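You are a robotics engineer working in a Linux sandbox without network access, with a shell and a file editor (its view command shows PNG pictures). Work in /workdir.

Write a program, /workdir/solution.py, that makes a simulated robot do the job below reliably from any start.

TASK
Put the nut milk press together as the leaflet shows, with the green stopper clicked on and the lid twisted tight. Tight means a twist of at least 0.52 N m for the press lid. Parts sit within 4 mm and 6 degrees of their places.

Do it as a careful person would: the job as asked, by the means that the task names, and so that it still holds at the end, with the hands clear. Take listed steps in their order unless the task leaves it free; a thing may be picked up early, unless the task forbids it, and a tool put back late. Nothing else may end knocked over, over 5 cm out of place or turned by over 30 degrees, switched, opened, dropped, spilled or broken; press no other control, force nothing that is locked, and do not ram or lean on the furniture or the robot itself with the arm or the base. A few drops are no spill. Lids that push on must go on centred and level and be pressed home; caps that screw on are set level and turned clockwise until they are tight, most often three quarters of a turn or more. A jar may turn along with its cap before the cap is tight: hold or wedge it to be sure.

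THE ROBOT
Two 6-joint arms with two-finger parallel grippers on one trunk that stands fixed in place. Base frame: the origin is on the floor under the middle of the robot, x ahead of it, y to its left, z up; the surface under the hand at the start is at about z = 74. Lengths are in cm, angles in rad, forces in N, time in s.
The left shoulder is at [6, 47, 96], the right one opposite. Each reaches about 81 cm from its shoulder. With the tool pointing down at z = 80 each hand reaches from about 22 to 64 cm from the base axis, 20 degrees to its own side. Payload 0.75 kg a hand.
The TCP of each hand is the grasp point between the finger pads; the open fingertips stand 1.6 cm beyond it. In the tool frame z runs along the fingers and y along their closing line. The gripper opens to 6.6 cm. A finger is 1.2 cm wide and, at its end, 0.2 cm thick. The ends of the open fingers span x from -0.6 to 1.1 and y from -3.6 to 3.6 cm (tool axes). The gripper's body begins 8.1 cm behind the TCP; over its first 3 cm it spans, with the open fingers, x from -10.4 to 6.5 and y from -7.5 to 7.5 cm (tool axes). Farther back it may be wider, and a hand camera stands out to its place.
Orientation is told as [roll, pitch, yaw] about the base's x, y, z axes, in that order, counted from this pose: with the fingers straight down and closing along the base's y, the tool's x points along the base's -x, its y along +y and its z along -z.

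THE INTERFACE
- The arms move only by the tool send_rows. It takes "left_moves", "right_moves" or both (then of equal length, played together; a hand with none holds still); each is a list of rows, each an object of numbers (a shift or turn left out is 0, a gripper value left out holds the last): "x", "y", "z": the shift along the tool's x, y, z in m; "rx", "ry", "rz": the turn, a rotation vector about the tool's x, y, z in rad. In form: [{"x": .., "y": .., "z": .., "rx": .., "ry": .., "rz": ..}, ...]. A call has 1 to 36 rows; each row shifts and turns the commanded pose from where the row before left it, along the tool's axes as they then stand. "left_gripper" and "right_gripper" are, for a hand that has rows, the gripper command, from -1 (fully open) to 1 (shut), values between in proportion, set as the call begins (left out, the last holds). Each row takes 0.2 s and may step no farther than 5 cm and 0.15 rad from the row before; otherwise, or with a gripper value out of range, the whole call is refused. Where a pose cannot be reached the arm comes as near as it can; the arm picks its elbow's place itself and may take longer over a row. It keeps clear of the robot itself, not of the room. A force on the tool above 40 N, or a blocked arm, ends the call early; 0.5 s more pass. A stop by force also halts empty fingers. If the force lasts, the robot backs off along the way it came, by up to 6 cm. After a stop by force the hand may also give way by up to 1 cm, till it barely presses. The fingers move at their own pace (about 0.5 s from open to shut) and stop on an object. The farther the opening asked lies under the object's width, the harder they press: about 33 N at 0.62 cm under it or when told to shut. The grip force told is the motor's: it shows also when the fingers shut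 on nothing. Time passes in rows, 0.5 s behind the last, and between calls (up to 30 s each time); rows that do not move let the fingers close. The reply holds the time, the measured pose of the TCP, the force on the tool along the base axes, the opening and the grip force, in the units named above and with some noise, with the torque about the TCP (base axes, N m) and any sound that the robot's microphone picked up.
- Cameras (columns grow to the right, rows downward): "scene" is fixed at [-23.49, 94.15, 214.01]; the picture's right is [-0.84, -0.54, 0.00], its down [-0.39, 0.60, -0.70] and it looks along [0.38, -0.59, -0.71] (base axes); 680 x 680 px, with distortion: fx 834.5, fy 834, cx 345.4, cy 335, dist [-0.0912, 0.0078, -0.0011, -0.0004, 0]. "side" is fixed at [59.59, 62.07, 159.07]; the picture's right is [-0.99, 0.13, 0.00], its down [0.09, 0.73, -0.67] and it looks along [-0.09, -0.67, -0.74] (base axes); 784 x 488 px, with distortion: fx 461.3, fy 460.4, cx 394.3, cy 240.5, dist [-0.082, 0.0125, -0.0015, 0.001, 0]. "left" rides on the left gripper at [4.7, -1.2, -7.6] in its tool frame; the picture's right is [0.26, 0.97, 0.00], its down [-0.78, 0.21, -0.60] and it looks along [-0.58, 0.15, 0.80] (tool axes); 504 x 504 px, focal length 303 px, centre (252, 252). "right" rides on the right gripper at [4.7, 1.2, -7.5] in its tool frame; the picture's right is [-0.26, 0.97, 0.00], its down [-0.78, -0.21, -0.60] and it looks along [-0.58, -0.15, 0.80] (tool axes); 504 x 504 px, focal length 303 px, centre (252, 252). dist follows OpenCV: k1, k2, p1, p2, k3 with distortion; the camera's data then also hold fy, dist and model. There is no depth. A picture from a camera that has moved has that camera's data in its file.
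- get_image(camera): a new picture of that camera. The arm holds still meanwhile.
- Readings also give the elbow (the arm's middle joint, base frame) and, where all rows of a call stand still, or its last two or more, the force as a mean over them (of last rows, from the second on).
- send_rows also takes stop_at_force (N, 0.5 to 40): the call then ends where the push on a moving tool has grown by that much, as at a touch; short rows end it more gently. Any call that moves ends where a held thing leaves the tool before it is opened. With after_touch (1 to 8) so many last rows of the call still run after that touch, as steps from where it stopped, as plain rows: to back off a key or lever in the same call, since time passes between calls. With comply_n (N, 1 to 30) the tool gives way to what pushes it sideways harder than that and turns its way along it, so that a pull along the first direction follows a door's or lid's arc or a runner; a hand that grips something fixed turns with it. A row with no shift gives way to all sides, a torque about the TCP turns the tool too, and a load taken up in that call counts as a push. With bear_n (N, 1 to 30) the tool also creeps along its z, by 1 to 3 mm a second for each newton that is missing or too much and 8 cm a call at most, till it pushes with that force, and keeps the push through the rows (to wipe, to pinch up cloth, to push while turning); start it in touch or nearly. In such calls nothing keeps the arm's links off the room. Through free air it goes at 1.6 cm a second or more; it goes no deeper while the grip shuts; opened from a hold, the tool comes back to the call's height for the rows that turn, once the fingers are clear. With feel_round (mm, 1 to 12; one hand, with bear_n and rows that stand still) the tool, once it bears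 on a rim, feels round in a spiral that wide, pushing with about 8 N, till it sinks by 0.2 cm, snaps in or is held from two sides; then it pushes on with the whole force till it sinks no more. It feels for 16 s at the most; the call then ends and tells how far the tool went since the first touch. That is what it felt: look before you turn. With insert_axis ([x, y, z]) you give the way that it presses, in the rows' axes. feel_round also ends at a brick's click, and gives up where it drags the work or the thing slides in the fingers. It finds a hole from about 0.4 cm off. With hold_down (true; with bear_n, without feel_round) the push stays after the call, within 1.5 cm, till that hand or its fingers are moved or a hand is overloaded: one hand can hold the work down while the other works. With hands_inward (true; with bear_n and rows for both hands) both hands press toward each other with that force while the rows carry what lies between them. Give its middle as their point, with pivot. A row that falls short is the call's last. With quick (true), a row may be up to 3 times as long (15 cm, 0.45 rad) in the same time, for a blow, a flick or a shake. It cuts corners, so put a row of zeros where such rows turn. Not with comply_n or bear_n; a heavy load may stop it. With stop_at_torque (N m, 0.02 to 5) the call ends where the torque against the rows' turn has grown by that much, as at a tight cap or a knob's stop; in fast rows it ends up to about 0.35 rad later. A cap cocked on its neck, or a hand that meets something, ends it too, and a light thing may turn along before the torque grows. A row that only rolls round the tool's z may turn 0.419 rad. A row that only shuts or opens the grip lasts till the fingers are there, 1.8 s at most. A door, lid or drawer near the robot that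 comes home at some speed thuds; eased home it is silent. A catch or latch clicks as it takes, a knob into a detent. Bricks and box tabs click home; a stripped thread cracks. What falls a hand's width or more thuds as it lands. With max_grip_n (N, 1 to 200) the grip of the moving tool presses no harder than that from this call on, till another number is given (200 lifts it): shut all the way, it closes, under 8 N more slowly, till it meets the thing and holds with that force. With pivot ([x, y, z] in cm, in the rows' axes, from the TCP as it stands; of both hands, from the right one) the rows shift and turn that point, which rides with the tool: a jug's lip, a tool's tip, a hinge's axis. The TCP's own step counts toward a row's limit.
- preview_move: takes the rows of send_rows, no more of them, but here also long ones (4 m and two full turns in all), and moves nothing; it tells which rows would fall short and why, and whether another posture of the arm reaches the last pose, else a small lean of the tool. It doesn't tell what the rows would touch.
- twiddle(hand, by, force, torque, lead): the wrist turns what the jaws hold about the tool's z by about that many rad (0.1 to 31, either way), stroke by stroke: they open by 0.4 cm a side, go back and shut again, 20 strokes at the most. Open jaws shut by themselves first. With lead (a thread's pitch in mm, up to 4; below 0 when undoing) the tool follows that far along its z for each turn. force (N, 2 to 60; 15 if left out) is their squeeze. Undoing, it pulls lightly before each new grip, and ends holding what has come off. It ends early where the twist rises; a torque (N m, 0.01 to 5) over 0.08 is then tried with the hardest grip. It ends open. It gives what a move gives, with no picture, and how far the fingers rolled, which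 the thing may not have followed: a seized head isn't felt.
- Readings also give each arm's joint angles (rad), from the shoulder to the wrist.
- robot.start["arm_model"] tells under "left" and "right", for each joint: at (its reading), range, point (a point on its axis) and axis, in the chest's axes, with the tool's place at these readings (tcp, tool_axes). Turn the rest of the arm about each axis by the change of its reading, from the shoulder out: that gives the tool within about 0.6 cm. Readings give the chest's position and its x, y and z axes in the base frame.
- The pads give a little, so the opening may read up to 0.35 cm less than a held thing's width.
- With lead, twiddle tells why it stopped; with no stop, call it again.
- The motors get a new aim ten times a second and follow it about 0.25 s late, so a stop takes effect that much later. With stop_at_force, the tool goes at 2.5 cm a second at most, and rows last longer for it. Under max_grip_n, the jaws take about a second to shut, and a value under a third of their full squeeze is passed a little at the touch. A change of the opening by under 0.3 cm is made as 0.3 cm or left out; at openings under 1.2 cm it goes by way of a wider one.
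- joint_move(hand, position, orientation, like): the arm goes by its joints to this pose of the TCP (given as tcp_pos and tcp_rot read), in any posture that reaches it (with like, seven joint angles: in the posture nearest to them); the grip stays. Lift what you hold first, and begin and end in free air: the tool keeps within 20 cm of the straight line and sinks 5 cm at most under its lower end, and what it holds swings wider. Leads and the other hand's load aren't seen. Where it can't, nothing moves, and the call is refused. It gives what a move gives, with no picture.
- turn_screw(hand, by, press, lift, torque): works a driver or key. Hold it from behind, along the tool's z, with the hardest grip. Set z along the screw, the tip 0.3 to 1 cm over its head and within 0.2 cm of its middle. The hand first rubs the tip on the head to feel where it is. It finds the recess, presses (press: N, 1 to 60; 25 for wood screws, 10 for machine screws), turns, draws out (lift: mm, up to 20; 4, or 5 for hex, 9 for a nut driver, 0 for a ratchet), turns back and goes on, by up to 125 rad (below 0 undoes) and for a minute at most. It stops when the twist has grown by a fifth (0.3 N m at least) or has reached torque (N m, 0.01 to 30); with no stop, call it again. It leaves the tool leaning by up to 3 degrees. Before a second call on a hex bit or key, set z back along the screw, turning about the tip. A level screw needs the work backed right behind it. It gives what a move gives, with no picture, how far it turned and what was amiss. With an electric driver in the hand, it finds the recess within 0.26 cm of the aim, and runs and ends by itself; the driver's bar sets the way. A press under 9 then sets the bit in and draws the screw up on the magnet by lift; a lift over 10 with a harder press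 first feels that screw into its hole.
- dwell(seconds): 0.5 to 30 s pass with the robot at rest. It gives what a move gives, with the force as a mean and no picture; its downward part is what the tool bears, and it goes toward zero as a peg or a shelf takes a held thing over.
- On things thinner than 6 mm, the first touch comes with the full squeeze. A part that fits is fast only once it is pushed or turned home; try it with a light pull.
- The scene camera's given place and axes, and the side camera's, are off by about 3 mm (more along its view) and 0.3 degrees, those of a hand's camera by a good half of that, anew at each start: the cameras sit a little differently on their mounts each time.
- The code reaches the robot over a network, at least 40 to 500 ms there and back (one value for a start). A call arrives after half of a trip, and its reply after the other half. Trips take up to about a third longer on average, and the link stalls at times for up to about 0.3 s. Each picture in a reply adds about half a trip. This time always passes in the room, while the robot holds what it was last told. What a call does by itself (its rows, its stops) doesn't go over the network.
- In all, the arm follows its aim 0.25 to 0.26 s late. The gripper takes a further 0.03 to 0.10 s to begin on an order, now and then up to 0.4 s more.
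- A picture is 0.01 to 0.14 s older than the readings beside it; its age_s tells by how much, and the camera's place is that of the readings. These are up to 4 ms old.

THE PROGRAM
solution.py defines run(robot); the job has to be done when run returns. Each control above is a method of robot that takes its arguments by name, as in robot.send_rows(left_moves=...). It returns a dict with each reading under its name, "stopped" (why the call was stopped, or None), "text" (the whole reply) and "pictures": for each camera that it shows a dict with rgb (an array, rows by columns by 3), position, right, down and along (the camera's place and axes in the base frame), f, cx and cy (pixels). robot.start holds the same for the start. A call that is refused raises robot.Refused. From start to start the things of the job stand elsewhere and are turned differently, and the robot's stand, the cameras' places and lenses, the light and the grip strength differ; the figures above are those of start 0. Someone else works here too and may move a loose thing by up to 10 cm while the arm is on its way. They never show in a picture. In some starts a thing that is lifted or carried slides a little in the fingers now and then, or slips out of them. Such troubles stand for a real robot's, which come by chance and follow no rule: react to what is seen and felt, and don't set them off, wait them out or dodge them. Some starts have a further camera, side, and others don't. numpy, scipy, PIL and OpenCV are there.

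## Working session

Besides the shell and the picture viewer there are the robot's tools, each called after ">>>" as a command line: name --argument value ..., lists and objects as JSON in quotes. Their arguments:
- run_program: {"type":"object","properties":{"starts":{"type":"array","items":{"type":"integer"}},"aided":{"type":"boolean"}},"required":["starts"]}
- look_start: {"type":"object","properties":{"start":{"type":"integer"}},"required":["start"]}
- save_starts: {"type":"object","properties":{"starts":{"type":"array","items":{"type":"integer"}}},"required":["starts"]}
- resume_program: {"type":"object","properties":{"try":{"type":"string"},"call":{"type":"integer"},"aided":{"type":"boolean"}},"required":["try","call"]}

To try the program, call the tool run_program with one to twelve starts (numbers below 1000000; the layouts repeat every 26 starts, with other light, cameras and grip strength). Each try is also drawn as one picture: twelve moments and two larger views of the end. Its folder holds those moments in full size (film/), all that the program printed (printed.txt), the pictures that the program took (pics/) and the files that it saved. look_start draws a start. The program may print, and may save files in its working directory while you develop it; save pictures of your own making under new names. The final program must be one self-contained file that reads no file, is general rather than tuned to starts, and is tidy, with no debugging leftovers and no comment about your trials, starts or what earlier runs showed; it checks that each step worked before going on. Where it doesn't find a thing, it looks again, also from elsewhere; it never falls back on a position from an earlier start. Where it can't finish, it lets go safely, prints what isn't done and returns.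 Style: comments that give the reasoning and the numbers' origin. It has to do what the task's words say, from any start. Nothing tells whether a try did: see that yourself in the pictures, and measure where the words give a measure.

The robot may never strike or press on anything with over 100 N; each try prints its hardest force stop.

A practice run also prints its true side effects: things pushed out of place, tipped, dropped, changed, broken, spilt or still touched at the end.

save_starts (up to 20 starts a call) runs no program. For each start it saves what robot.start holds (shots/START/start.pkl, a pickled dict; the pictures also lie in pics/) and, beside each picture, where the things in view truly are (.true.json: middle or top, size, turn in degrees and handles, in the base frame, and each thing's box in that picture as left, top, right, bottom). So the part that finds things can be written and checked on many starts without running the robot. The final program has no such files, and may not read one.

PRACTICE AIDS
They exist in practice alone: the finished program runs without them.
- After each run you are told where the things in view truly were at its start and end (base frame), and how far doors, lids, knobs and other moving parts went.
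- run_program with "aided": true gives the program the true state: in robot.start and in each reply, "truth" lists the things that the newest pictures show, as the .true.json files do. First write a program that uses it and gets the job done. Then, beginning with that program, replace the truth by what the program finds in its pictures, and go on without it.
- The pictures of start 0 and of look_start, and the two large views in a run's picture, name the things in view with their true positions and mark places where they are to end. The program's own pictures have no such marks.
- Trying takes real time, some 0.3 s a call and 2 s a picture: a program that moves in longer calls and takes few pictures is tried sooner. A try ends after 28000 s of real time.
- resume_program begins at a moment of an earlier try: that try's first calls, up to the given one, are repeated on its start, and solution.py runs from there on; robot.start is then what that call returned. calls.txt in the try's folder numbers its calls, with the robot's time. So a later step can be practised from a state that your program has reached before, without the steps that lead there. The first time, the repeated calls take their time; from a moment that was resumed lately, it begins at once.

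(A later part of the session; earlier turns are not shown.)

```bash
cd /workdir; cat src/80_job.py
```

```text
# ---------------------------------------------------------------------------
# The job
# ---------------------------------------------------------------------------

# Bold shapes first: a place that one of them takes is not offered to the faint ones.
SEARCH_ORDER = ("strainer", "cage", "pulp cup", "stopper", "pusher", "auger", "milk cup", "bowl", "lid")
ATTEMPTS = 5
# What a mishap with a part may knock out of place, and can then still be set right.
AT_RISK = {"bowl": ("pulp cup", "milk cup"), "stopper": ("bowl",)}
PULP_SPOUT = (-8.6, 0.0, 2.3)     # a spot on its top, in the bowl's axes
TIGHT = 0.64     # N m: the 0.52 asked for, and the 0.12 that is read while the lid runs free


class Job:
    def __init__(self, robot):
        self.robot, self.world = robot, World(robot.start)
        self.drive, self.eyes = Drive(robot, self.world), Eyes(robot, self.world)
        self.hands = Hands(self.world, self.drive, self.eyes)
        self.done = []
        self.threaded = self.tight = False     # the lid

    # -- looking round ------------------------------------------------------

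    def survey(self):
        world = self.world
        self.hands.rest_both()
        fixed, own = self.eyes.look(*world.fixed_cameras), self.eyes.look(*HANDS)
        world.fit(own, [], reaches=(22.0, 12.0, 6.0, 3.0))     # the fingers show how the cameras sit
        for ahead, aside in ((50, 25), (55, 10), (45, 40), (60, 25)):     # other spots within reach
            find_fixtures(world, fixed + own)
            if world.anchors.keys() == set(FIXTURES):
                break
            for hand in HANDS:
                self.hands.watch(hand, np.array([ahead, aside if hand == "left" else -aside, TABLE_Z]), 36)
            fixed, own = self.eyes.look(*world.fixed_cameras), self.eyes.look(*HANDS)
        else:
            raise Trouble("the base and its trays are not in sight")
        for hand in HANDS:
            self.hands.watch(hand, world.frame(hand + " tray")[:3, 3], 36)
        own = self.eyes.look(*HANDS)
        for view in own:
            align_view(world, view)
        trays = [around(world.frame(name)[:3, 3], 15) for name in FIXTURES[1:]]
        for name in SEARCH_ORDER:
            self.eyes.search(fixed + own, name, trays)

    def locate(self, name):
        """Look for a part where it was last, and then over the whole table from several places."""
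        world = self.world
        spots = [world.frame(other)[:3, 3] + [x, 0, 0] for x in (0, -17) for other in FIXTURES[::-1]]
        if name in world.anchors:
            last = world.frame(name)
            if norm((last - seat_of(world, name))[:2, 3]) < 3:
                self.watch_seat(name)
                if self.inspect(name):
                    return
            spots.insert(0, np.r_[last[:2, 3], TABLE_Z])
        for spot in spots:
            hand = "left" if spot[1] > 0 else "right"
            self.hands.rest(OTHER[hand])
            self.hands.watch(hand, spot, 36)
            views = self.eyes.look(hand, *world.fixed_cameras)
            align_view(world, views[0])
            if self.eyes.search(views, name, [around(spot, 18)], fallen=name in world.anchors):
                return
        raise Trouble(f"the {name} is nowhere to be seen")

    def watch_seat(self, name):
        for hand in HANDS:
            self.hands.watch(hand, seat_of(self.world, name)[:3, 3] + top_of(name) / 2 * UP, 22)

    def inspect(self, name):
        """Measure a part that should be in its seat but may be stuck above it; False if unseen."""
        world, part = self.world, PARTS[name]
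        seat = pose(seat_of(world, name)[:3, 3], upright(world.frame(name))[:3, :3])
        for other in self.done[2:]:     # the bowl has 2 mm of play, and all in it goes along
            world.loosen(other, sigmas(0.08, 0.02, 0.1, 0.5))
        world.put(name, seat, sigmas(0.05, 0.05, 0.3, 0.1))
        stuck = [(rise, doubt(name, 0.5, 0.6, 7.0, 4.0)) for rise in np.arange(0.3, part.clear + 1, 1.5)]
        views = self.eyes.look(*HANDS)
        return self.eyes.measure(views, name, doubt(name, 0.15, 0.2, 1.5, 2.0), stuck) > GLIMPSED

    def is_seated(self, name):
        """Within the 4 mm and 6 degrees asked for, less what the cameras may be off by."""
        miss = difference(self.world.frame(name), seat_of(self.world, name))
        turn = norm(miss[3:]) if name == "bowl" else tilt_of(self.world.frame(name))
        return norm(miss[:2]) < 0.3 and abs(miss[2]) < 0.35 and turn < 4.5 * DEG

    def sits(self, name):
        """Whether a part is seen in its seat from where the hands are."""
        return self.inspect(name) and self.is_seated(name)

    def examine(self, name):
        """Have both hands go and look whether a part sits in its seat."""
        self.watch_seat(name)
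        return self.sits(name)

    # -- setting a part in --------------------------------------------------

    def fetch(self, name):
        """Get a part into a hand that can seat it; gives that carry."""
        for _ in range(ATTEMPTS):
            loose = [other for other in SEARCH_ORDER if other in self.world.anchors
                     and self.world.frame(other)[2, 3] < TABLE_Z + 1]
            self.eyes.review(self.eyes.look(*self.world.fixed_cameras), loose)
            # The left hand is needed on the bowl while the stopper goes on.
            carry, last = plan_delivery(self.world, name, ("right",) if name == "stopper" else HANDS)
            if self.hands.take(name, carry):
                if last:
                    return carry
                self.hands.set_down(name, carry.hand, carry.goal)
        raise Trouble(f"the {name} is never where it was seen")

    def line_up(self, name, carry, turn=0.0):
        """Bring a part over its seat, watched from two sides; gives the seat in the part's turn."""
        hands, part = self.hands, PARTS[name]

        def seat():
            return pose(seat_of(self.world, name)[:3, 3], rot_z(turn) @ carry.goal[:3, :3])

        hands.go(carry.hand, hands.tool_for(name, seat(), part.clear + HOVER))
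        hands.watch(OTHER[carry.hand], seat()[:3, 3] + (part.clear + 1) * UP, 22)
        hands.check_hold(name, HANDS, sigmas(0.2, 0.2, 2.0, 1.0))
        hands.hover(name, seat(), part.clear + 1.3, 0.4)
        hands.check_hold(name, HANDS, sigmas(0.05, 0.05, 0.5, 0.3))
        return seat()

    def insert(self, name, carry):
        """Lower a part into its seat and let it go; if it catches, lift it and aim anew."""
        hands, hand, part = self.hands, carry.hand, PARTS[name]
        for turn in (0, 20, -20, 10, -10):     # the auger's hidden socket has to meet a six-sided shaft
            seat = self.line_up(name, carry, turn * DEG * (name == "auger"))
            hands.hover(name, seat, part.mouth + 0.45, 0.08)
            # Going down by stages keeps the force to a few newtons where the part catches.
            for height in (*np.arange(part.mouth - 0.6, part.drop + 0.3, -1.2), part.drop):
                short = self.drive.lower(hand, hands.tool_for(name, seat, height))
                if short > 0.25:
                    short = self.drive.lower(hand, hands.tool_for(name, seat, height - 0.3)) - 0.3
                if short > 0.35:
                    break
            # Once it is well into the fit, a part slides home better by itself.
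            if height + short < part.caught or not hands.holds(name, hand):
                return hands.let_go(name, hand)
            self.drive.rise(hand, part.clear + HOVER - height)
        raise Trouble(f"the {name} does not go in")

    # -- the stopper --------------------------------------------------------

    def back_bowl(self, hand):
        """Hold shut fingertips just over the pulp spout, which a push on the stopper would lift."""
        world, drive = self.world, self.drive
        room, bearing = Room(world, hand, 0.0), world.arms[hand].bearing(world.frame("bowl")[:3, 3])

        def over_spout(axes, gap):
            return pose(apply(world.frame("bowl"), PULP_SPOUT) + gap * UP - axes @ TIP, axes)

        cost, lean, swing = min((grasp_cost(world, hand, room, over_spout(leaning(bearing + swing, lean), 1.3), 5.0)
                                 + lean + 0.5 * swing ** 2, lean, swing) for lean in LEANS for swing in SWINGS)
        if cost == np.inf:
            raise Trouble("the bowl cannot be backed")
        axes = leaning(bearing + swing, lean)
        drive.grip(hand, 0)
        drive.travel(hand, over_spout(axes, 3.0))
        self.eyes.measure(self.eyes.look(hand), "bowl", sigmas(0.02, 0.02, 0.1, 0.1))
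        drive.settle(hand, over_spout(axes, 0.8), TIP, 0.3)
        drive.lower(hand, over_spout(axes, 0.15))

    def clicked(self):
        return any("snap" in sound or "click" in sound for sound in self.drive.sounds)

    def click_stopper(self, carry):
        """The stopper fits its peg to half a millimetre, so the last of the way is felt."""
        world, hands, drive, hand = self.world, self.hands, self.drive, carry.hand
        seat, mouth = self.line_up("stopper", carry), PARTS["stopper"].mouth

        def on_peg():
            return self.clicked() or world.frame("stopper")[2, 3] < seat[2, 3] + PARTS["stopper"].caught

        self.back_bowl(OTHER[hand])
        for _ in range(ATTEMPTS):
            hands.hover("stopper", seat, mouth + 0.4, 0.08)
            drive.lower(hand, hands.tool_for("stopper", seat, mouth - 0.1))
            if not on_peg():
                drive.feel_home(hand)
            if on_peg():
                break
            drive.rise(hand, 2.0)
            world.loosen("bowl", sigmas(0.08, 0.02, 0.1, 1.0))
            hands.check_hold("stopper", HANDS, sigmas(0.05, 0.05, 1.0, 0.3))
            seat[:3, 3] = seat_of(world, "stopper")[:3, 3]
        else:
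            raise Trouble("the stopper does not find its peg")
        for newtons in (6, 10, 14, 18, 22, 25, 28, 31, 33, 34):     # push fits take up to about 25 N
            slid = norm((world.frame("stopper") - seat)[:3, 3]) > 0.7
            if self.clicked() or slid or not drive.exert(hand, newtons):
                break
        drive.relax(hand)
        hands.let_go("stopper", hand)
        drive.rise(OTHER[hand], 3.0)

    # -- the lid ------------------------------------------------------------

    def plan_strokes(self, lid):
        """Hand, lean and range of headings for turning the lid.

        The last wrist joint gives only 0.55 N m. Leaning by 45 degrees or more
        shares the twist with the other joints, and so brings TIGHT within reach.
        """
        options = []
        for hand in HANDS:
            for (lean, _), costs in grasp_costs(self.world, hand, "lid", lid, 3.0).items():
                easy = [heading for heading, cost in costs.items() if cost < min(costs.values()) + 0.5]
                if lean > 44 * DEG and len(easy) > 1 and np.diff(easy).max() < 16 * DEG:
                    options.append((min(costs.values()) - 0.5 * len(easy), hand, lean, max(easy), min(easy)))
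        if not options:
            raise Trouble("no hand can turn the lid")
        return min(options)[1:]

    def wring(self, hand, span):
        """Turn the gripped lid clockwise by about span at most; tells whether it got tight.

        Fingers that slip far round a tight lid would tip the bowl. The twist grows
        by some 0.15 N m a degree, so it is read every 5 degrees, then every 1.2.
        """
        world, drive = self.world, self.drive
        axis = pose(world.frame("lid")[:3, 3])
        grip, turned, twist, resisting = inverse(axis) @ world.tool(hand), 0.0, 0.0, []
        while turned < span + 10 * DEG * bool(resisting):
            turns = turned + (1.2 if resisting else 5) * DEG * np.array([0.3, 0.7, 1, 1, 1])
            path = [world.joints_for(hand, axis @ pose(rotation=rot_z(-turn)) @ grip) for turn in turns]
            if not drive.follow(hand, path, down=10, twist=twist) or not self.hands.holds("lid", hand):
                raise Trouble("the fingers lost their hold on the lid")
            turned, twist = turns[-1], max(0.0, drive.reply[hand + "_torque"][2])
            resisting = [*resisting, twist] if twist > 0.3 else []
            if len(resisting) > 1 and twist > TIGHT + 0.15:     # by this much single readings scatter
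                return True
            if len(resisting) > 5:     # the fingers slip, so this is all that they can give
                return np.mean(resisting[-3:]) > TIGHT
        return False

    def twist_lid(self):
        """Turn the lid clockwise stroke by stroke. The bowl's spouts wedge it in the base."""
        hands, lid = self.hands, upright(self.world.frame("lid"))
        hand, lean, first, last = self.plan_strokes(lid)
        grasp = grasp_pose("lid", lid, first, lean, 1)
        hands.rest(OTHER[hand])
        for _ in range(3 + int(4 * math.pi / (first - last))):
            hands.go(hand, before("lid", lid, grasp, 1.8))
            hands.close_on("lid", hand, grasp)
            self.threaded = True
            self.tight = self.wring(hand, first - last)
            self.drive.relax(hand)
            if self.tight:
                return hands.let_go("lid", hand)
            hands.release("lid", hand)
        raise Trouble("the lid does not get tight")

    def reseat_bowl(self):
        """With the lid screwed on, a bowl that has ridden up on its ring is set back by the chute."""
        world, hands, lid = self.world, self.hands, self.world.frame("bowl") @ pose(PARTS["lid"].seat)
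        carry = min((plan_carry(world, hand, "lid", lid, lid, 3.0) for hand in HANDS), key=lambda each: each.cost)
        if carry.cost == np.inf:
            raise Trouble("no hand can get at the lid")
        hand, grasp = carry.hand, lid @ carry.grip
        hands.go(hand, before("lid", lid, grasp, 1.8))
        hands.close_on("lid", hand, grasp)
        home = seat_of(world, "bowl") @ inverse(world.frame("bowl")) @ world.tool(hand)
        for height in (0.8, 0.0):     # the ring is 0.7 cm high
            self.drive.lower(hand, shifted(home, height * UP))
        hands.let_go("lid", hand)

    # -- all in order -------------------------------------------------------

    def free_hands(self):
        """After a mishap: stand on the table what is still held, and let go of all else."""
        world, hands = self.world, self.hands
        for hand in sorted(HANDS, key=lambda key: world.held_by(key) is not None):
            name = world.held_by(hand)
            if name and hands.holds(name, hand):
                spot = relay_spot(world, name)
                hands.set_down(name, hand, pose(spot[:3, 3], upright(world.frame(name))[:3, :3]))
                continue
            if name:
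                world.hand_over(name, None)
            self.drive.relax(hand)
            self.drive.grip(hand, min(WIDE_OPEN, world.openings[hand] + 1.2))
            self.drive.rise(hand, 4.0)
            self.drive.grip(hand, WIDE_OPEN)

    def attempt(self, name):
        if name == "stopper":
            if not self.clicked():
                self.click_stopper(self.fetch(name))
            good = self.examine("bowl") and self.sits(name) and self.clicked()
        elif name == "lid" and self.threaded:     # lifting it now would lift the bowl too
            if not self.examine("bowl"):
                self.reseat_bowl()
            good = self.examine("bowl") and self.inspect(name)
        elif self.is_seated(name):
            good = True
        else:
            self.insert(name, self.fetch(name))
            good = self.sits(name)
        if good and name == "lid":
            if not self.tight:
                self.twist_lid()
            good = self.examine("bowl") and self.sits(name)
        if not good:
            raise Trouble(f"the {name} does not sit as it should")

    def fit(self, name):
        """Keep at a part till it is seen to sit. After a mishap, nothing is taken for granted."""
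        for count in range(ATTEMPTS):
            try:
                if count:
                    self.free_hands()
                    for earlier in AT_RISK.get(name, ()):
                        if not self.examine(earlier):
                            self.locate(earlier)
                            self.fit(earlier)
                if (count or name not in self.world.anchors) and not (name == "lid" and self.threaded):
                    self.locate(name)
                return self.attempt(name)
            except (Trouble, self.robot.Refused) as trouble:
                print(f"Fitting the {name}: {trouble}.")
        raise Trouble(f"the {name} could not be fitted")

    def assemble(self):
        for name in PARTS:
            if name not in self.done:
                self.drive.sounds.clear()
                self.fit(name)
                self.done.append(name)
        # The later steps might have knocked the parts on the outside.
        knocked = [name for name in ("bowl", "stopper", "pulp cup", "milk cup")
                   if not (self.sits(name) or self.examine(name))]
        self.done = [name for name in self.done if name not in knocked]

    def withdraw(self):
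        """Let go of everything and draw both hands clear."""
        for _ in range(ATTEMPTS):
            try:
                if len(self.done) < len(PARTS):
                    self.free_hands()
                return self.hands.rest_both()
            except (Trouble, self.robot.Refused) as trouble:
                print(f"Drawing back: {trouble}.")


def run(robot):
    job = Job(robot)
    try:
        job.survey()
        job.assemble()
    except Exception as trouble:     # whatever went wrong, the hands still have to let go
        print(f"Giving up: {trouble}.")
    job.withdraw()
    missing = [name for name in PARTS if name not in job.done]
    print("Not in place: " + ", ".join(missing) + "." if missing else "The press is assembled.")
```

```bash
cd /workdir; cat src/00_head.py src/40_world.py src/50_search.py
```

```text
"""Assemble the nut milk press."""

import collections
import copy
import functools
import itertools
import math

import cv2
import numpy as np
from numpy.linalg import norm
from scipy.ndimage import gaussian_filter1d
from scipy.spatial import ConvexHull
from scipy.spatial.transform import Rotation

DEG = math.pi / 180
# ---------------------------------------------------------------------------
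# What the robot believes: one Kalman filter over cameras, arms and things
# ---------------------------------------------------------------------------


def sigmas(sideways, upward, tilt, yaw):
    """Standard deviations of a nudge, from cm and degrees."""
    return np.array([sideways, sideways, upward, tilt * DEG, tilt * DEG, yaw * DEG])


# The first three follow the errors stated for this robot. The arm's error is
# an offset on each joint plus a sag that grows with the joint's lever; PLAY is
# what that leaves unexplained, and is forgotten as the arm moves on.
FIXED_CAMERA = sigmas(0.4, 0.4, 0.3, 0.3)
MOUNT = sigmas(0.2, 0.2, 0.17, 0.17)
JOINT_ERRORS = np.array([0.6, 0.8, 1.2, 2.0, 2.5, 2.0, 0.5, 0.5, 0.7]) * DEG
PLAY = sigmas(0.08, 0.1, 0.25, 0.25)
SEEN = 0.4     # share of an outline that has to match; chance gives about 0.1, a true fit 0.7


class World:
    """Poses of everything, as a mean and covariance of nudges from reference poses."""

    def __init__(self, start):
        self.arms = {hand: Arm(start["arm_model"][hand], np.round(start["chest position"], 1))
                     for hand in HANDS}
        self.mounts = {hand: inverse(read_pose(start, hand)) @ View(hand, start["pictures"][hand]).told
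                       for hand in HANDS}
        self.fixed_cameras = [name for name in start["pictures"] if name not in HANDS]
        self.slots, self.mean, self.cov = {}, np.zeros(0), np.zeros((0, 0))
        self.anchors = {}     # thing -> (hand that holds it or None, reference pose)
        self.joints, self.openings = {}, {}
        for name in self.fixed_cameras:
            self.reset(name, FIXED_CAMERA)
        for hand in HANDS:
            self.reset(hand + " mount", MOUNT)
            self.reset(hand + " joints", JOINT_ERRORS)
            self.reset(hand + " play", PLAY)
        self.note(start)

    def fork(self):
        """A copy on which a guess can be tried."""
        other = copy.copy(self)
        other.slots, other.anchors = dict(self.slots), dict(self.anchors)
        other.mean, other.cov = self.mean.copy(), self.cov.copy()
        return other

    def adopt(self, other):
        self.slots, self.anchors, self.mean, self.cov = other.slots, other.anchors, other.mean, other.cov

    def reset(self, name, spread):
        if name not in self.slots:
            self.slots[name] = np.arange(len(spread)) + len(self.mean)
            self.mean, self.cov = np.pad(self.mean, (0, len(spread))), np.pad(self.cov, (0, len(spread)))
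        self.fade(name, 0.0, spread)

    def fade(self, name, kept, spread):
        slot = self.slots[name]
        self.mean[slot] *= kept
        self.cov[slot, :] *= kept
        self.cov[:, slot] *= kept
        self.loosen(name, math.sqrt(1 - kept ** 2) * spread)

    def loosen(self, name, spread, rise=0.0):
        slot, root = self.slots[name], np.diag(spread)
        if name in self.anchors and self.anchors[name][0]:     # a held thing swings about the pads
            root[:3, 3:] = np.cross(apply(inverse(self.anchors[name][1]), PAD), root[3:, 3:]).T
        self.cov[np.ix_(slot, slot)] += root @ root.T
        self.mean[slot[2]] += rise

    def note(self, reply):
        """Take in the readings of a reply."""
        for hand in HANDS:
            self.note_pose(hand, read_pose(reply, hand))
            self.openings[hand] = max(reply[hand + "_gripper_width"], 0.0)

    def note_pose(self, hand, reading):
        joints = self.arms[hand].joints(reading)
        travel = norm(wrap(joints - self.joints.get(hand, joints)))
        self.fade(hand + " play", math.exp(-max(travel - 0.003, 0) / 0.4), PLAY)
        self.joints[hand] = joints

    # -- poses --------------------------------------------------------------

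    def tool(self, hand, mean=None, joints=None):
        """Where the tool truly is at these joint readings."""
        mean = self.mean if mean is None else mean
        joints = self.joints[hand] if joints is None else joints
        errors = mean[self.slots[hand + " joints"]]
        true = joints + errors[:6]
        true[[1, 2, 4]] += errors[6:] * self.arms[hand].loads(joints)[[1, 2, 4]]
        return nudged(self.arms[hand].forward(true), mean[self.slots[hand + " play"]])

    def joints_for(self, hand, tool):
        """The joint readings at which the tool truly has this pose."""
        arm, aim = self.arms[hand], tool
        for _ in range(3):
            aim = nudged(aim, difference(tool, self.tool(hand, joints=arm.joints(aim))))
        return arm.joints(aim)

    def camera(self, view, mean=None):
        mean = self.mean if mean is None else mean
        if view.name in HANDS:
            mount = nudged(self.mounts[view.name], mean[self.slots[view.name + " mount"]])
            return self.tool(view.name, mean) @ mount
        return nudged(view.told, mean[self.slots[view.name]])

    def frame(self, name, mean=None):
        """The pose of a thing or, for a hand's name, of its fingers."""
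        mean = self.mean if mean is None else mean
        if name in HANDS:
            return self.tool(name, mean)
        holder, anchor = self.anchors[name]
        local = anchor @ nudged(np.eye(4), mean[self.slots[name]])
        return self.tool(holder, mean) @ local if holder else local

    def derivative(self, function, names, mean):
        """How a pose that depends on these cameras, hands and things changes with the state."""
        names = set(names) | {self.anchors[name][0] for name in names if name in self.anchors}
        columns = [slot for key, slot in self.slots.items()
                   if key in names or (key not in SHAPES and key.split()[0] in names)]
        here, result = function(mean), np.zeros((6, len(mean)))
        for column in np.concatenate(columns):
            probe = mean.copy()
            probe[column] += 1e-5
            there = function(probe)
            turn = there[:3, :3] @ here[:3, :3].T
            result[:, column] = np.r_[(there - here)[:3, 3], turn[2, 1], turn[0, 2], turn[1, 0]] / 1e-5
        return result

    def held_by(self, hand):
        return next((name for name, (holder, _) in self.anchors.items() if holder == hand), None)

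    def put(self, name, frame, spread):
        self.anchors[name] = None, frame
        self.reset(name, spread)

    def hand_over(self, name, holder):
        """From now on the thing rides with this hand (None: it stands); its pose stays."""
        def relative(mean):
            frame = self.frame(name, mean)
            return inverse(self.tool(holder, mean)) @ frame if holder else frame

        anchor, slot = relative(self.mean), self.slots[name]
        change = np.eye(len(self.mean))
        change[slot] = self.derivative(lambda mean: inverse(anchor) @ relative(mean), [name, holder], self.mean)
        self.cov = change @ self.cov @ change.T
        self.mean[slot] = 0
        self.anchors[name] = holder, anchor

    # -- pictures -----------------------------------------------------------

    def bodies(self, mean=None):
        result = {name: (SHAPES[name], self.frame(name, mean)) for name in self.anchors}
        result.update({hand: (fingers(self.openings[hand]), self.tool(hand, mean)) for hand in HANDS})
        return result

    def mask(self, view):
        robot = []
        for hand, arm in self.arms.items():
            housing = [] if hand == view.name else GRIPPER_BODY
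            robot.append((fingers(self.openings[hand]) + housing, self.tool(hand)))
            robot += [([ARM_LINK], frame) for frame in arm.links(self.joints[hand])]
        view.mask(self.camera(view), robot)

    def outlines(self, views, names, mean, spacing_px=5.0):
        """(name, outline) for each of the things that a view shows enough of."""
        bodies = self.bodies(mean)
        for view in views:
            camera = self.camera(view, mean)
            for name in names:
                if name not in HANDS or name == view.name:
                    coarse = 2.0 if name in HANDS or name.endswith("tray") else 1.0
                    fine = 0.6 if name == "stopper" else 1.0
                    outline = Outline(view, camera, bodies[name], list(bodies.values()),
                                      spacing_px * coarse * fine, margin=20.0 * (name in HANDS))
                    if len(outline) >= 5:
                        yield name, outline

    def coupling(self, view, name, mean):
        return self.derivative(lambda probe: inverse(self.camera(view, probe)) @ self.frame(name, probe),
                               [view.name, name], mean)

    def scan(self, views, names):
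        """A first guess of the state where it is too uncertain to follow the nearest edges.

        Draws states from the belief and narrows in on those that the pictures favour.
        """
        random = np.random.default_rng(0)
        found = [(outline, self.coupling(outline.view, name, self.mean))
                 for name, outline in self.outlines(views, names, self.mean, 8.0)]
        if not found:
            return self.mean
        values, vectors = np.linalg.eigh(self.cov)
        root = vectors * np.sqrt(np.maximum(values, 0))
        best = np.zeros((1, len(self.mean)))
        for count, width, blur in ((4000, 1.2, 4.0), (1500, 0.35, 3.0), (1000, 0.2, 2.0), (1000, 0.1, 1.5)):
            draws = np.vstack([best, best[random.integers(len(best), size=count)]
                               + width * random.standard_normal((count, len(values))) @ root.T])
            score = 0.0
            for outline, coupling in found:
                changes = draws @ coupling.T
                placings = np.tile(outline.to_camera, (len(draws), 1, 1))
                placings[:, :3, 3] += changes[:, :3]
                placings[:, :3, :3] = Rotation.from_rotvec(changes[:, 3:]).as_matrix() @ placings[0, :3, :3]
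                score = score + outline.rough_scores(placings, blur)[0]
            best = draws[np.argsort(-score)[:15]]
        return self.mean + best[0]

    def fit(self, views, names, guess=None, reaches=(7.0, 4.0, 2.5)):
        """Pull the belief onto the edges of these things (an iterated Kalman update)."""
        mean, cov = (self.mean if guess is None else guess).copy(), self.cov
        couplings = {}
        for limit in reaches:
            terms = []
            for name, outline in self.outlines(views, [*names, *HANDS], mean):
                key = outline.view.name, name
                if key not in couplings:
                    couplings[key] = self.coupling(outline.view, name, mean)
                slopes = outline.sensitivity()
                spread = slopes @ couplings[key] @ self.cov @ couplings[key].T
                reach = min(limit, round(2.5 + 2.5 * math.sqrt((spread * slopes).sum(axis=1).max())))
                # Flaws of the shape and of the lighting move a whole outline at once.
                # The smaller the outline, the more depth and turn they feign.
                distance, size = norm(outline.to_camera[:3, 3]), np.ptp(outline.points, axis=0).max() + 0.1
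                flaw = 0.012 + 0.2 * distance / outline.view.focal[0]
                turn = 0.1 + flaw / size / DEG
                terms.append((couplings[key], slopes, reach, *outline.matches(reach), outline.weights,
                              np.diag(sigmas(flaw, flaw * (1 + distance / size), 1.5 * turn, turn) ** 2)))
            step = np.zeros(len(mean))
            for _ in range(6):
                information, pull = np.zeros_like(self.cov), np.zeros(len(mean))
                for coupling, slopes, reach, shift, quality, weights, flaw in terms:
                    miss = (shift - slopes @ (coupling @ step)) / (0.45 * reach)
                    weighted = slopes.T * (4 * weights * np.maximum(quality - 0.5, 0) / (1 + miss ** 2) ** 2)
                    damped = coupling.T @ np.linalg.inv(np.eye(6) + weighted @ slopes @ flaw)
                    information += damped @ (weighted @ slopes) @ coupling
                    pull += damped @ (weighted @ shift)
                cov = np.linalg.solve(np.eye(len(mean)) + self.cov @ information, self.cov)
                step = self.mean - mean + cov @ (pull - information @ (self.mean - mean))
            mean = mean + step
        self.mean, self.cov = mean, (cov + cov.T) / 2

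    def supports(self, views, names):
        """For each thing in view, the share of its outline that the pictures bear out.

        A few unmatched points are added, so that a mere scrap of an outline proves little.
        """
        matched, total = {}, {}
        for name, outline in self.outlines(views, names, self.mean):
            matched[name] = matched.get(name, 0) + outline.support()
            total[name] = total.get(name, 0) + outline.weights.sum()
        return {name: matched[name] / (total[name] + (12 if name in FIXTURES else 2)) for name in total}
# ---------------------------------------------------------------------------
# Finding things whose place is not known
# ---------------------------------------------------------------------------

TABLE_AREA = np.array([[22.0, -75.0], [80.0, 75.0]])     # as far as the hands reach
MAP_CELL = 0.5


def grid(low, high, step):
    return np.stack(np.meshgrid(*(np.arange(a, b + 1e-6, step) for a, b in zip(low, high)),
                                indexing="ij"), axis=-1)


def floor_height(world, spots):
    """Height of what a thing stands on at these spots: the table, a tray or the base's plate."""
    spots = np.asarray(spots, float)
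    height = np.full(spots.shape[:-1], TABLE_Z)
    for name, floor in zip(FIXTURES, (PLATE_TOP, TRAY_FLOOR, TRAY_FLOOR)):
        frame, size = world.frame(name), SHAPES[name][0].bounds()[1, :2]
        inside = np.all(abs((spots - frame[:2, 3]) @ frame[:2, :2]) < size, axis=-1)
        height = np.where(inside, frame[2, 3] + floor, height)
    return height


def standing(spots, heights, yaws):
    """Upright poses for every combination of spot and yaw."""
    frames = np.tile(np.eye(4), (len(spots), len(yaws), 1, 1))
    frames[..., :3, :3] = [rot_z(yaw) for yaw in yaws]
    frames[..., :3, 3] = np.c_[spots, np.broadcast_to(heights, len(spots))][:, None]
    return frames.reshape(-1, 4, 4)


def tones_from_above(world, view, height):
    """The picture's tones laid onto a level plane, less their median; 0 where unseen."""
    spots = grid(*TABLE_AREA, MAP_CELL)
    points = apply(inverse(world.camera(view)), np.dstack([spots, np.full(spots.shape[:2], height)]))
    seen, laid = view.shows(points), view.sample(view.tones, view.pixels(points))
    return spots, (laid - (np.median(laid[seen], axis=0) if seen.any() else 0)) * seen[..., None]


def rough_scores(world, views, name, frames, blur_cm, shapes=None):
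    """How well the thing's edges match at each of many poses that lie close together."""
    body = shapes or SHAPES[name], frames[len(frames) // 2]
    bodies = [other for key, other in world.bodies().items() if key != name] + [body]
    matched, total = np.zeros(len(frames)), np.zeros(len(frames))
    for view in views:
        camera = world.camera(view)
        outline = Outline(view, camera, body, bodies, 3.0 if name == "stopper" else 6.0, placed=False)
        if len(outline) >= 5:
            blur = np.clip(blur_cm * view.focal[0] / norm(outline.to_camera[:3, 3]), 1.0, 5.0)
            scores = outline.rough_scores(inverse(camera) @ frames, blur, 48)
            matched, total = matched + scores[0], total + scores[1]
    return matched / (total + 8)


def try_guess(world, views, name, frame, spread, widely=False):
    """Fit a thing from a guessed pose: the support that it gets, and the belief after it."""
    trial = world.fork()
    trial.put(name, frame, spread)
    trial.fit(views, [name], trial.scan(views, [name]) if widely else None)
    return trial.supports(views, [name]).get(name, 0.0), trial


def base_guesses(world, view):
    """The motor is the only large red thing; only its plate gives the turn, so several are tried."""
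    spots, laid = tones_from_above(world, view, TABLE_Z + 7)
    redness = cv2.blur(laid[..., 1] / 2 - laid[..., 2] / 1.2, (17, 17))
    spot = spots[np.unravel_index(redness.argmax(), redness.shape)]
    # The plate looks the same from behind; its lettered front faces the robot.
    for yaws in np.split(np.arange(-158, -21, 4) * DEG, 7):
        frames = standing(grid(spot - 4, spot + 4, 0.5).reshape(-1, 2), TABLE_Z, yaws)
        yield frames[rough_scores(world, [view], "base", frames, 0.4).argmax()]


def tray_guesses(world, view, name):
    """The blue rectangle on that side of the base; as it is nearly square, turned either way."""
    spots, laid = tones_from_above(world, view, TABLE_Z + TRAY_FLOOR)
    blueness = np.clip(-laid[..., 1], 0, 0.25)
    side = (spots[..., 1] > world.frame("base")[1, 3]) == name.startswith("left")
    for yaws in np.split(np.arange(-134, 46, 2) * DEG, 2):
        best = -np.inf, None
        for yaw in yaws:
            beyond = (abs(grid((-22, -22), (22, 22), MAP_CELL) @ rot_z(yaw)[:2, :2])
                      - TRAY[0].bounds()[1, :2]).max(axis=-1)
            stencil = np.select([beyond < 0, beyond < 2], [1.0, -1.0], 0.0)
            score = cv2.filter2D(blueness, -1, stencil, borderType=cv2.BORDER_CONSTANT) * side
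            if score.max() > best[0]:
                best = score.max(), (spots[np.unravel_index(score.argmax(), score.shape)], yaw)
        spot, yaw = best[1]
        frames = standing(grid(spot - 3, spot + 3, 0.3).reshape(-1, 2), TABLE_Z, yaw + np.arange(-8, 9) * DEG)
        yield frames[rough_scores(world, [view], name, frames, 0.3).argmax()]


def align_view(world, view):
    """Work out where a camera truly is from the known things that it shows."""
    trial = world.fork()
    names = list(world.anchors)
    trial.fit([view], names, trial.scan([view], names))
    good = [name for name, share in trial.supports([view], names).items() if share > SEEN]
    if good:
        world.fit([view], good, trial.mean, reaches=(4.0, 2.5))
        world.mask(view)


def find_fixtures(world, fixed, own):
    """Find the base and the trays, and with them the errors of all cameras.

    The fixed cameras are ten times better known than the hands', so they go first.
    """
    def adopt_best(name, guesses):
        share, trial = max((try_guess(world, [view], name, guess, sigmas(3.0, 0.03, 0.05, 5.0))
                            for view, guess in guesses), key=lambda result: result[0])
        if share > SEEN:
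            world.adopt(trial)

    for views in (fixed, own):
        if "base" not in world.anchors:
            adopt_best("base", [(view, guess) for view in views for guess in base_guesses(world, view)])
        if "base" in world.anchors:
            for view in views:
                align_view(world, view)
            for name in sorted(set(FIXTURES) - world.anchors.keys()):
                adopt_best(name, [(view, guess) for view in views for guess in tray_guesses(world, view, name)])


def radius_of(name):
    return max(shape.profile[:, 0].max() for shape in SHAPES[name] if isinstance(shape, Lathe))


def round_shapes(name):
    return [shape for shape in SHAPES[name] if isinstance(shape, Lathe) and not shape.centre.any()]


def resting(name, tilt):
    """A part's pose when it rests at this tilt toward x, with its middle over the origin."""
    radius, height = np.vstack([shape.profile for shape in round_shapes(name)]).T
    return pose([-math.sin(tilt) * height.max() / 2, 0, max(radius * math.sin(tilt) - height * math.cos(tilt))],
                rot_y(tilt))


def candidates(world, views, name, low, high, tilt, count=3):
    """The likeliest poses of a part that rests at this tilt within a rectangle of the table."""
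    step, places, scores = (0.3 if name == "stopper" else 0.5), [], []
    attitude, shapes = resting(name, tilt), round_shapes(name)
    # The outline changes with the place, so it is worked out anew every 12 cm or so.
    cells = np.ceil((high - low) / 12)
    for *corner, yaw in itertools.product(*map(range, cells.astype(int)), np.arange(0, 360 if tilt else 1, 15)):
        start = low + (high - low) * corner / cells
        spots = grid(start, start + (high - low) / cells, step).reshape(-1, 2)
        spots = spots[np.argsort(norm(spots - spots.mean(axis=0), axis=1))]
        spots = np.roll(spots, len(spots) // 2, axis=0)
        places.append(standing(spots, floor_height(world, spots), [yaw * DEG]))
        scores.append(rough_scores(world, views, name, places[-1] @ attitude, 0.6 * step, shapes))
    places, scores = np.vstack(places), np.concatenate(scores)
    for other in world.anchors.keys() - {name, *FIXTURES[1:]}:
        if world.anchors[other][0] is None:
            apart = norm(places[:, :2, 3] - world.frame(other)[:2, 3], axis=1)
            scores[apart < radius_of(name) + radius_of(other) - 2.0 - tilt] = 0
    for _ in range(count):
        place = places[scores.argmax()]
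        scores[norm(places[:, :2, 3] - place[:2, 3], axis=1) < 1.5] = 0
        # A round part shows no turn; it keeps the one it had here, or lies square on its tray.
        known = name in world.anchors and norm((world.frame(name) - place)[:3, 3]) < 2
        guide = name if known else min(FIXTURES[1:], key=lambda key: norm((world.frame(key) - place)[:3, 3]))
        spins = {"bowl": np.arange(-180, 181, 4), "cage": np.arange(-90, 91, 3)}.get(name, np.zeros(1)) * DEG
        yaws = yaw_of(place) + np.arange(-12, 13, 3) * DEG if tilt else yaw_of(world.frame(guide)) + spins
        spots = grid(place[:2, 3] - 0.6, place[:2, 3] + 0.6, 0.2).reshape(-1, 2)
        frames = standing(spots, place[2, 3], yaws) @ attitude
        frame = frames[rough_scores(world, views, name, frames, 0.2, shapes if tilt else None).argmax()]
        yield max((frame @ pose(rotation=rot_z(spin)) for spin in (spins if tilt else [0])),
                  key=lambda spun: rough_scores(world, views, name, spun[None], 0.2)[0])


def find_part(world, views, name, areas, fallen):
    """The best fit of a part in one of these areas: (support, belief).

    One that has fallen may also lie on its side, or lean on a tray's edge. Such
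    free fits match chance edges more easily, so they have to be clearly better.
    """
    def fits(tilt, spread, handicap):
        for low, high in areas:
            for frame in candidates(world, views, name, low, high, tilt):
                share, trial = try_guess(world, views, name, frame, spread, widely=handicap > 0)
                yield share - handicap, trial

    results = list(fits(0.0, doubt(name, 0.5, 0.03, 0.1, 5.0), 0.0))
    if fallen:
        for tilt in (0.0, TOPPLED[name] * DEG):
            results += fits(tilt, doubt(name, 0.5, 0.5, 6.0, 5.0), 0.08)
    return max(results, key=lambda result: result[0])
```

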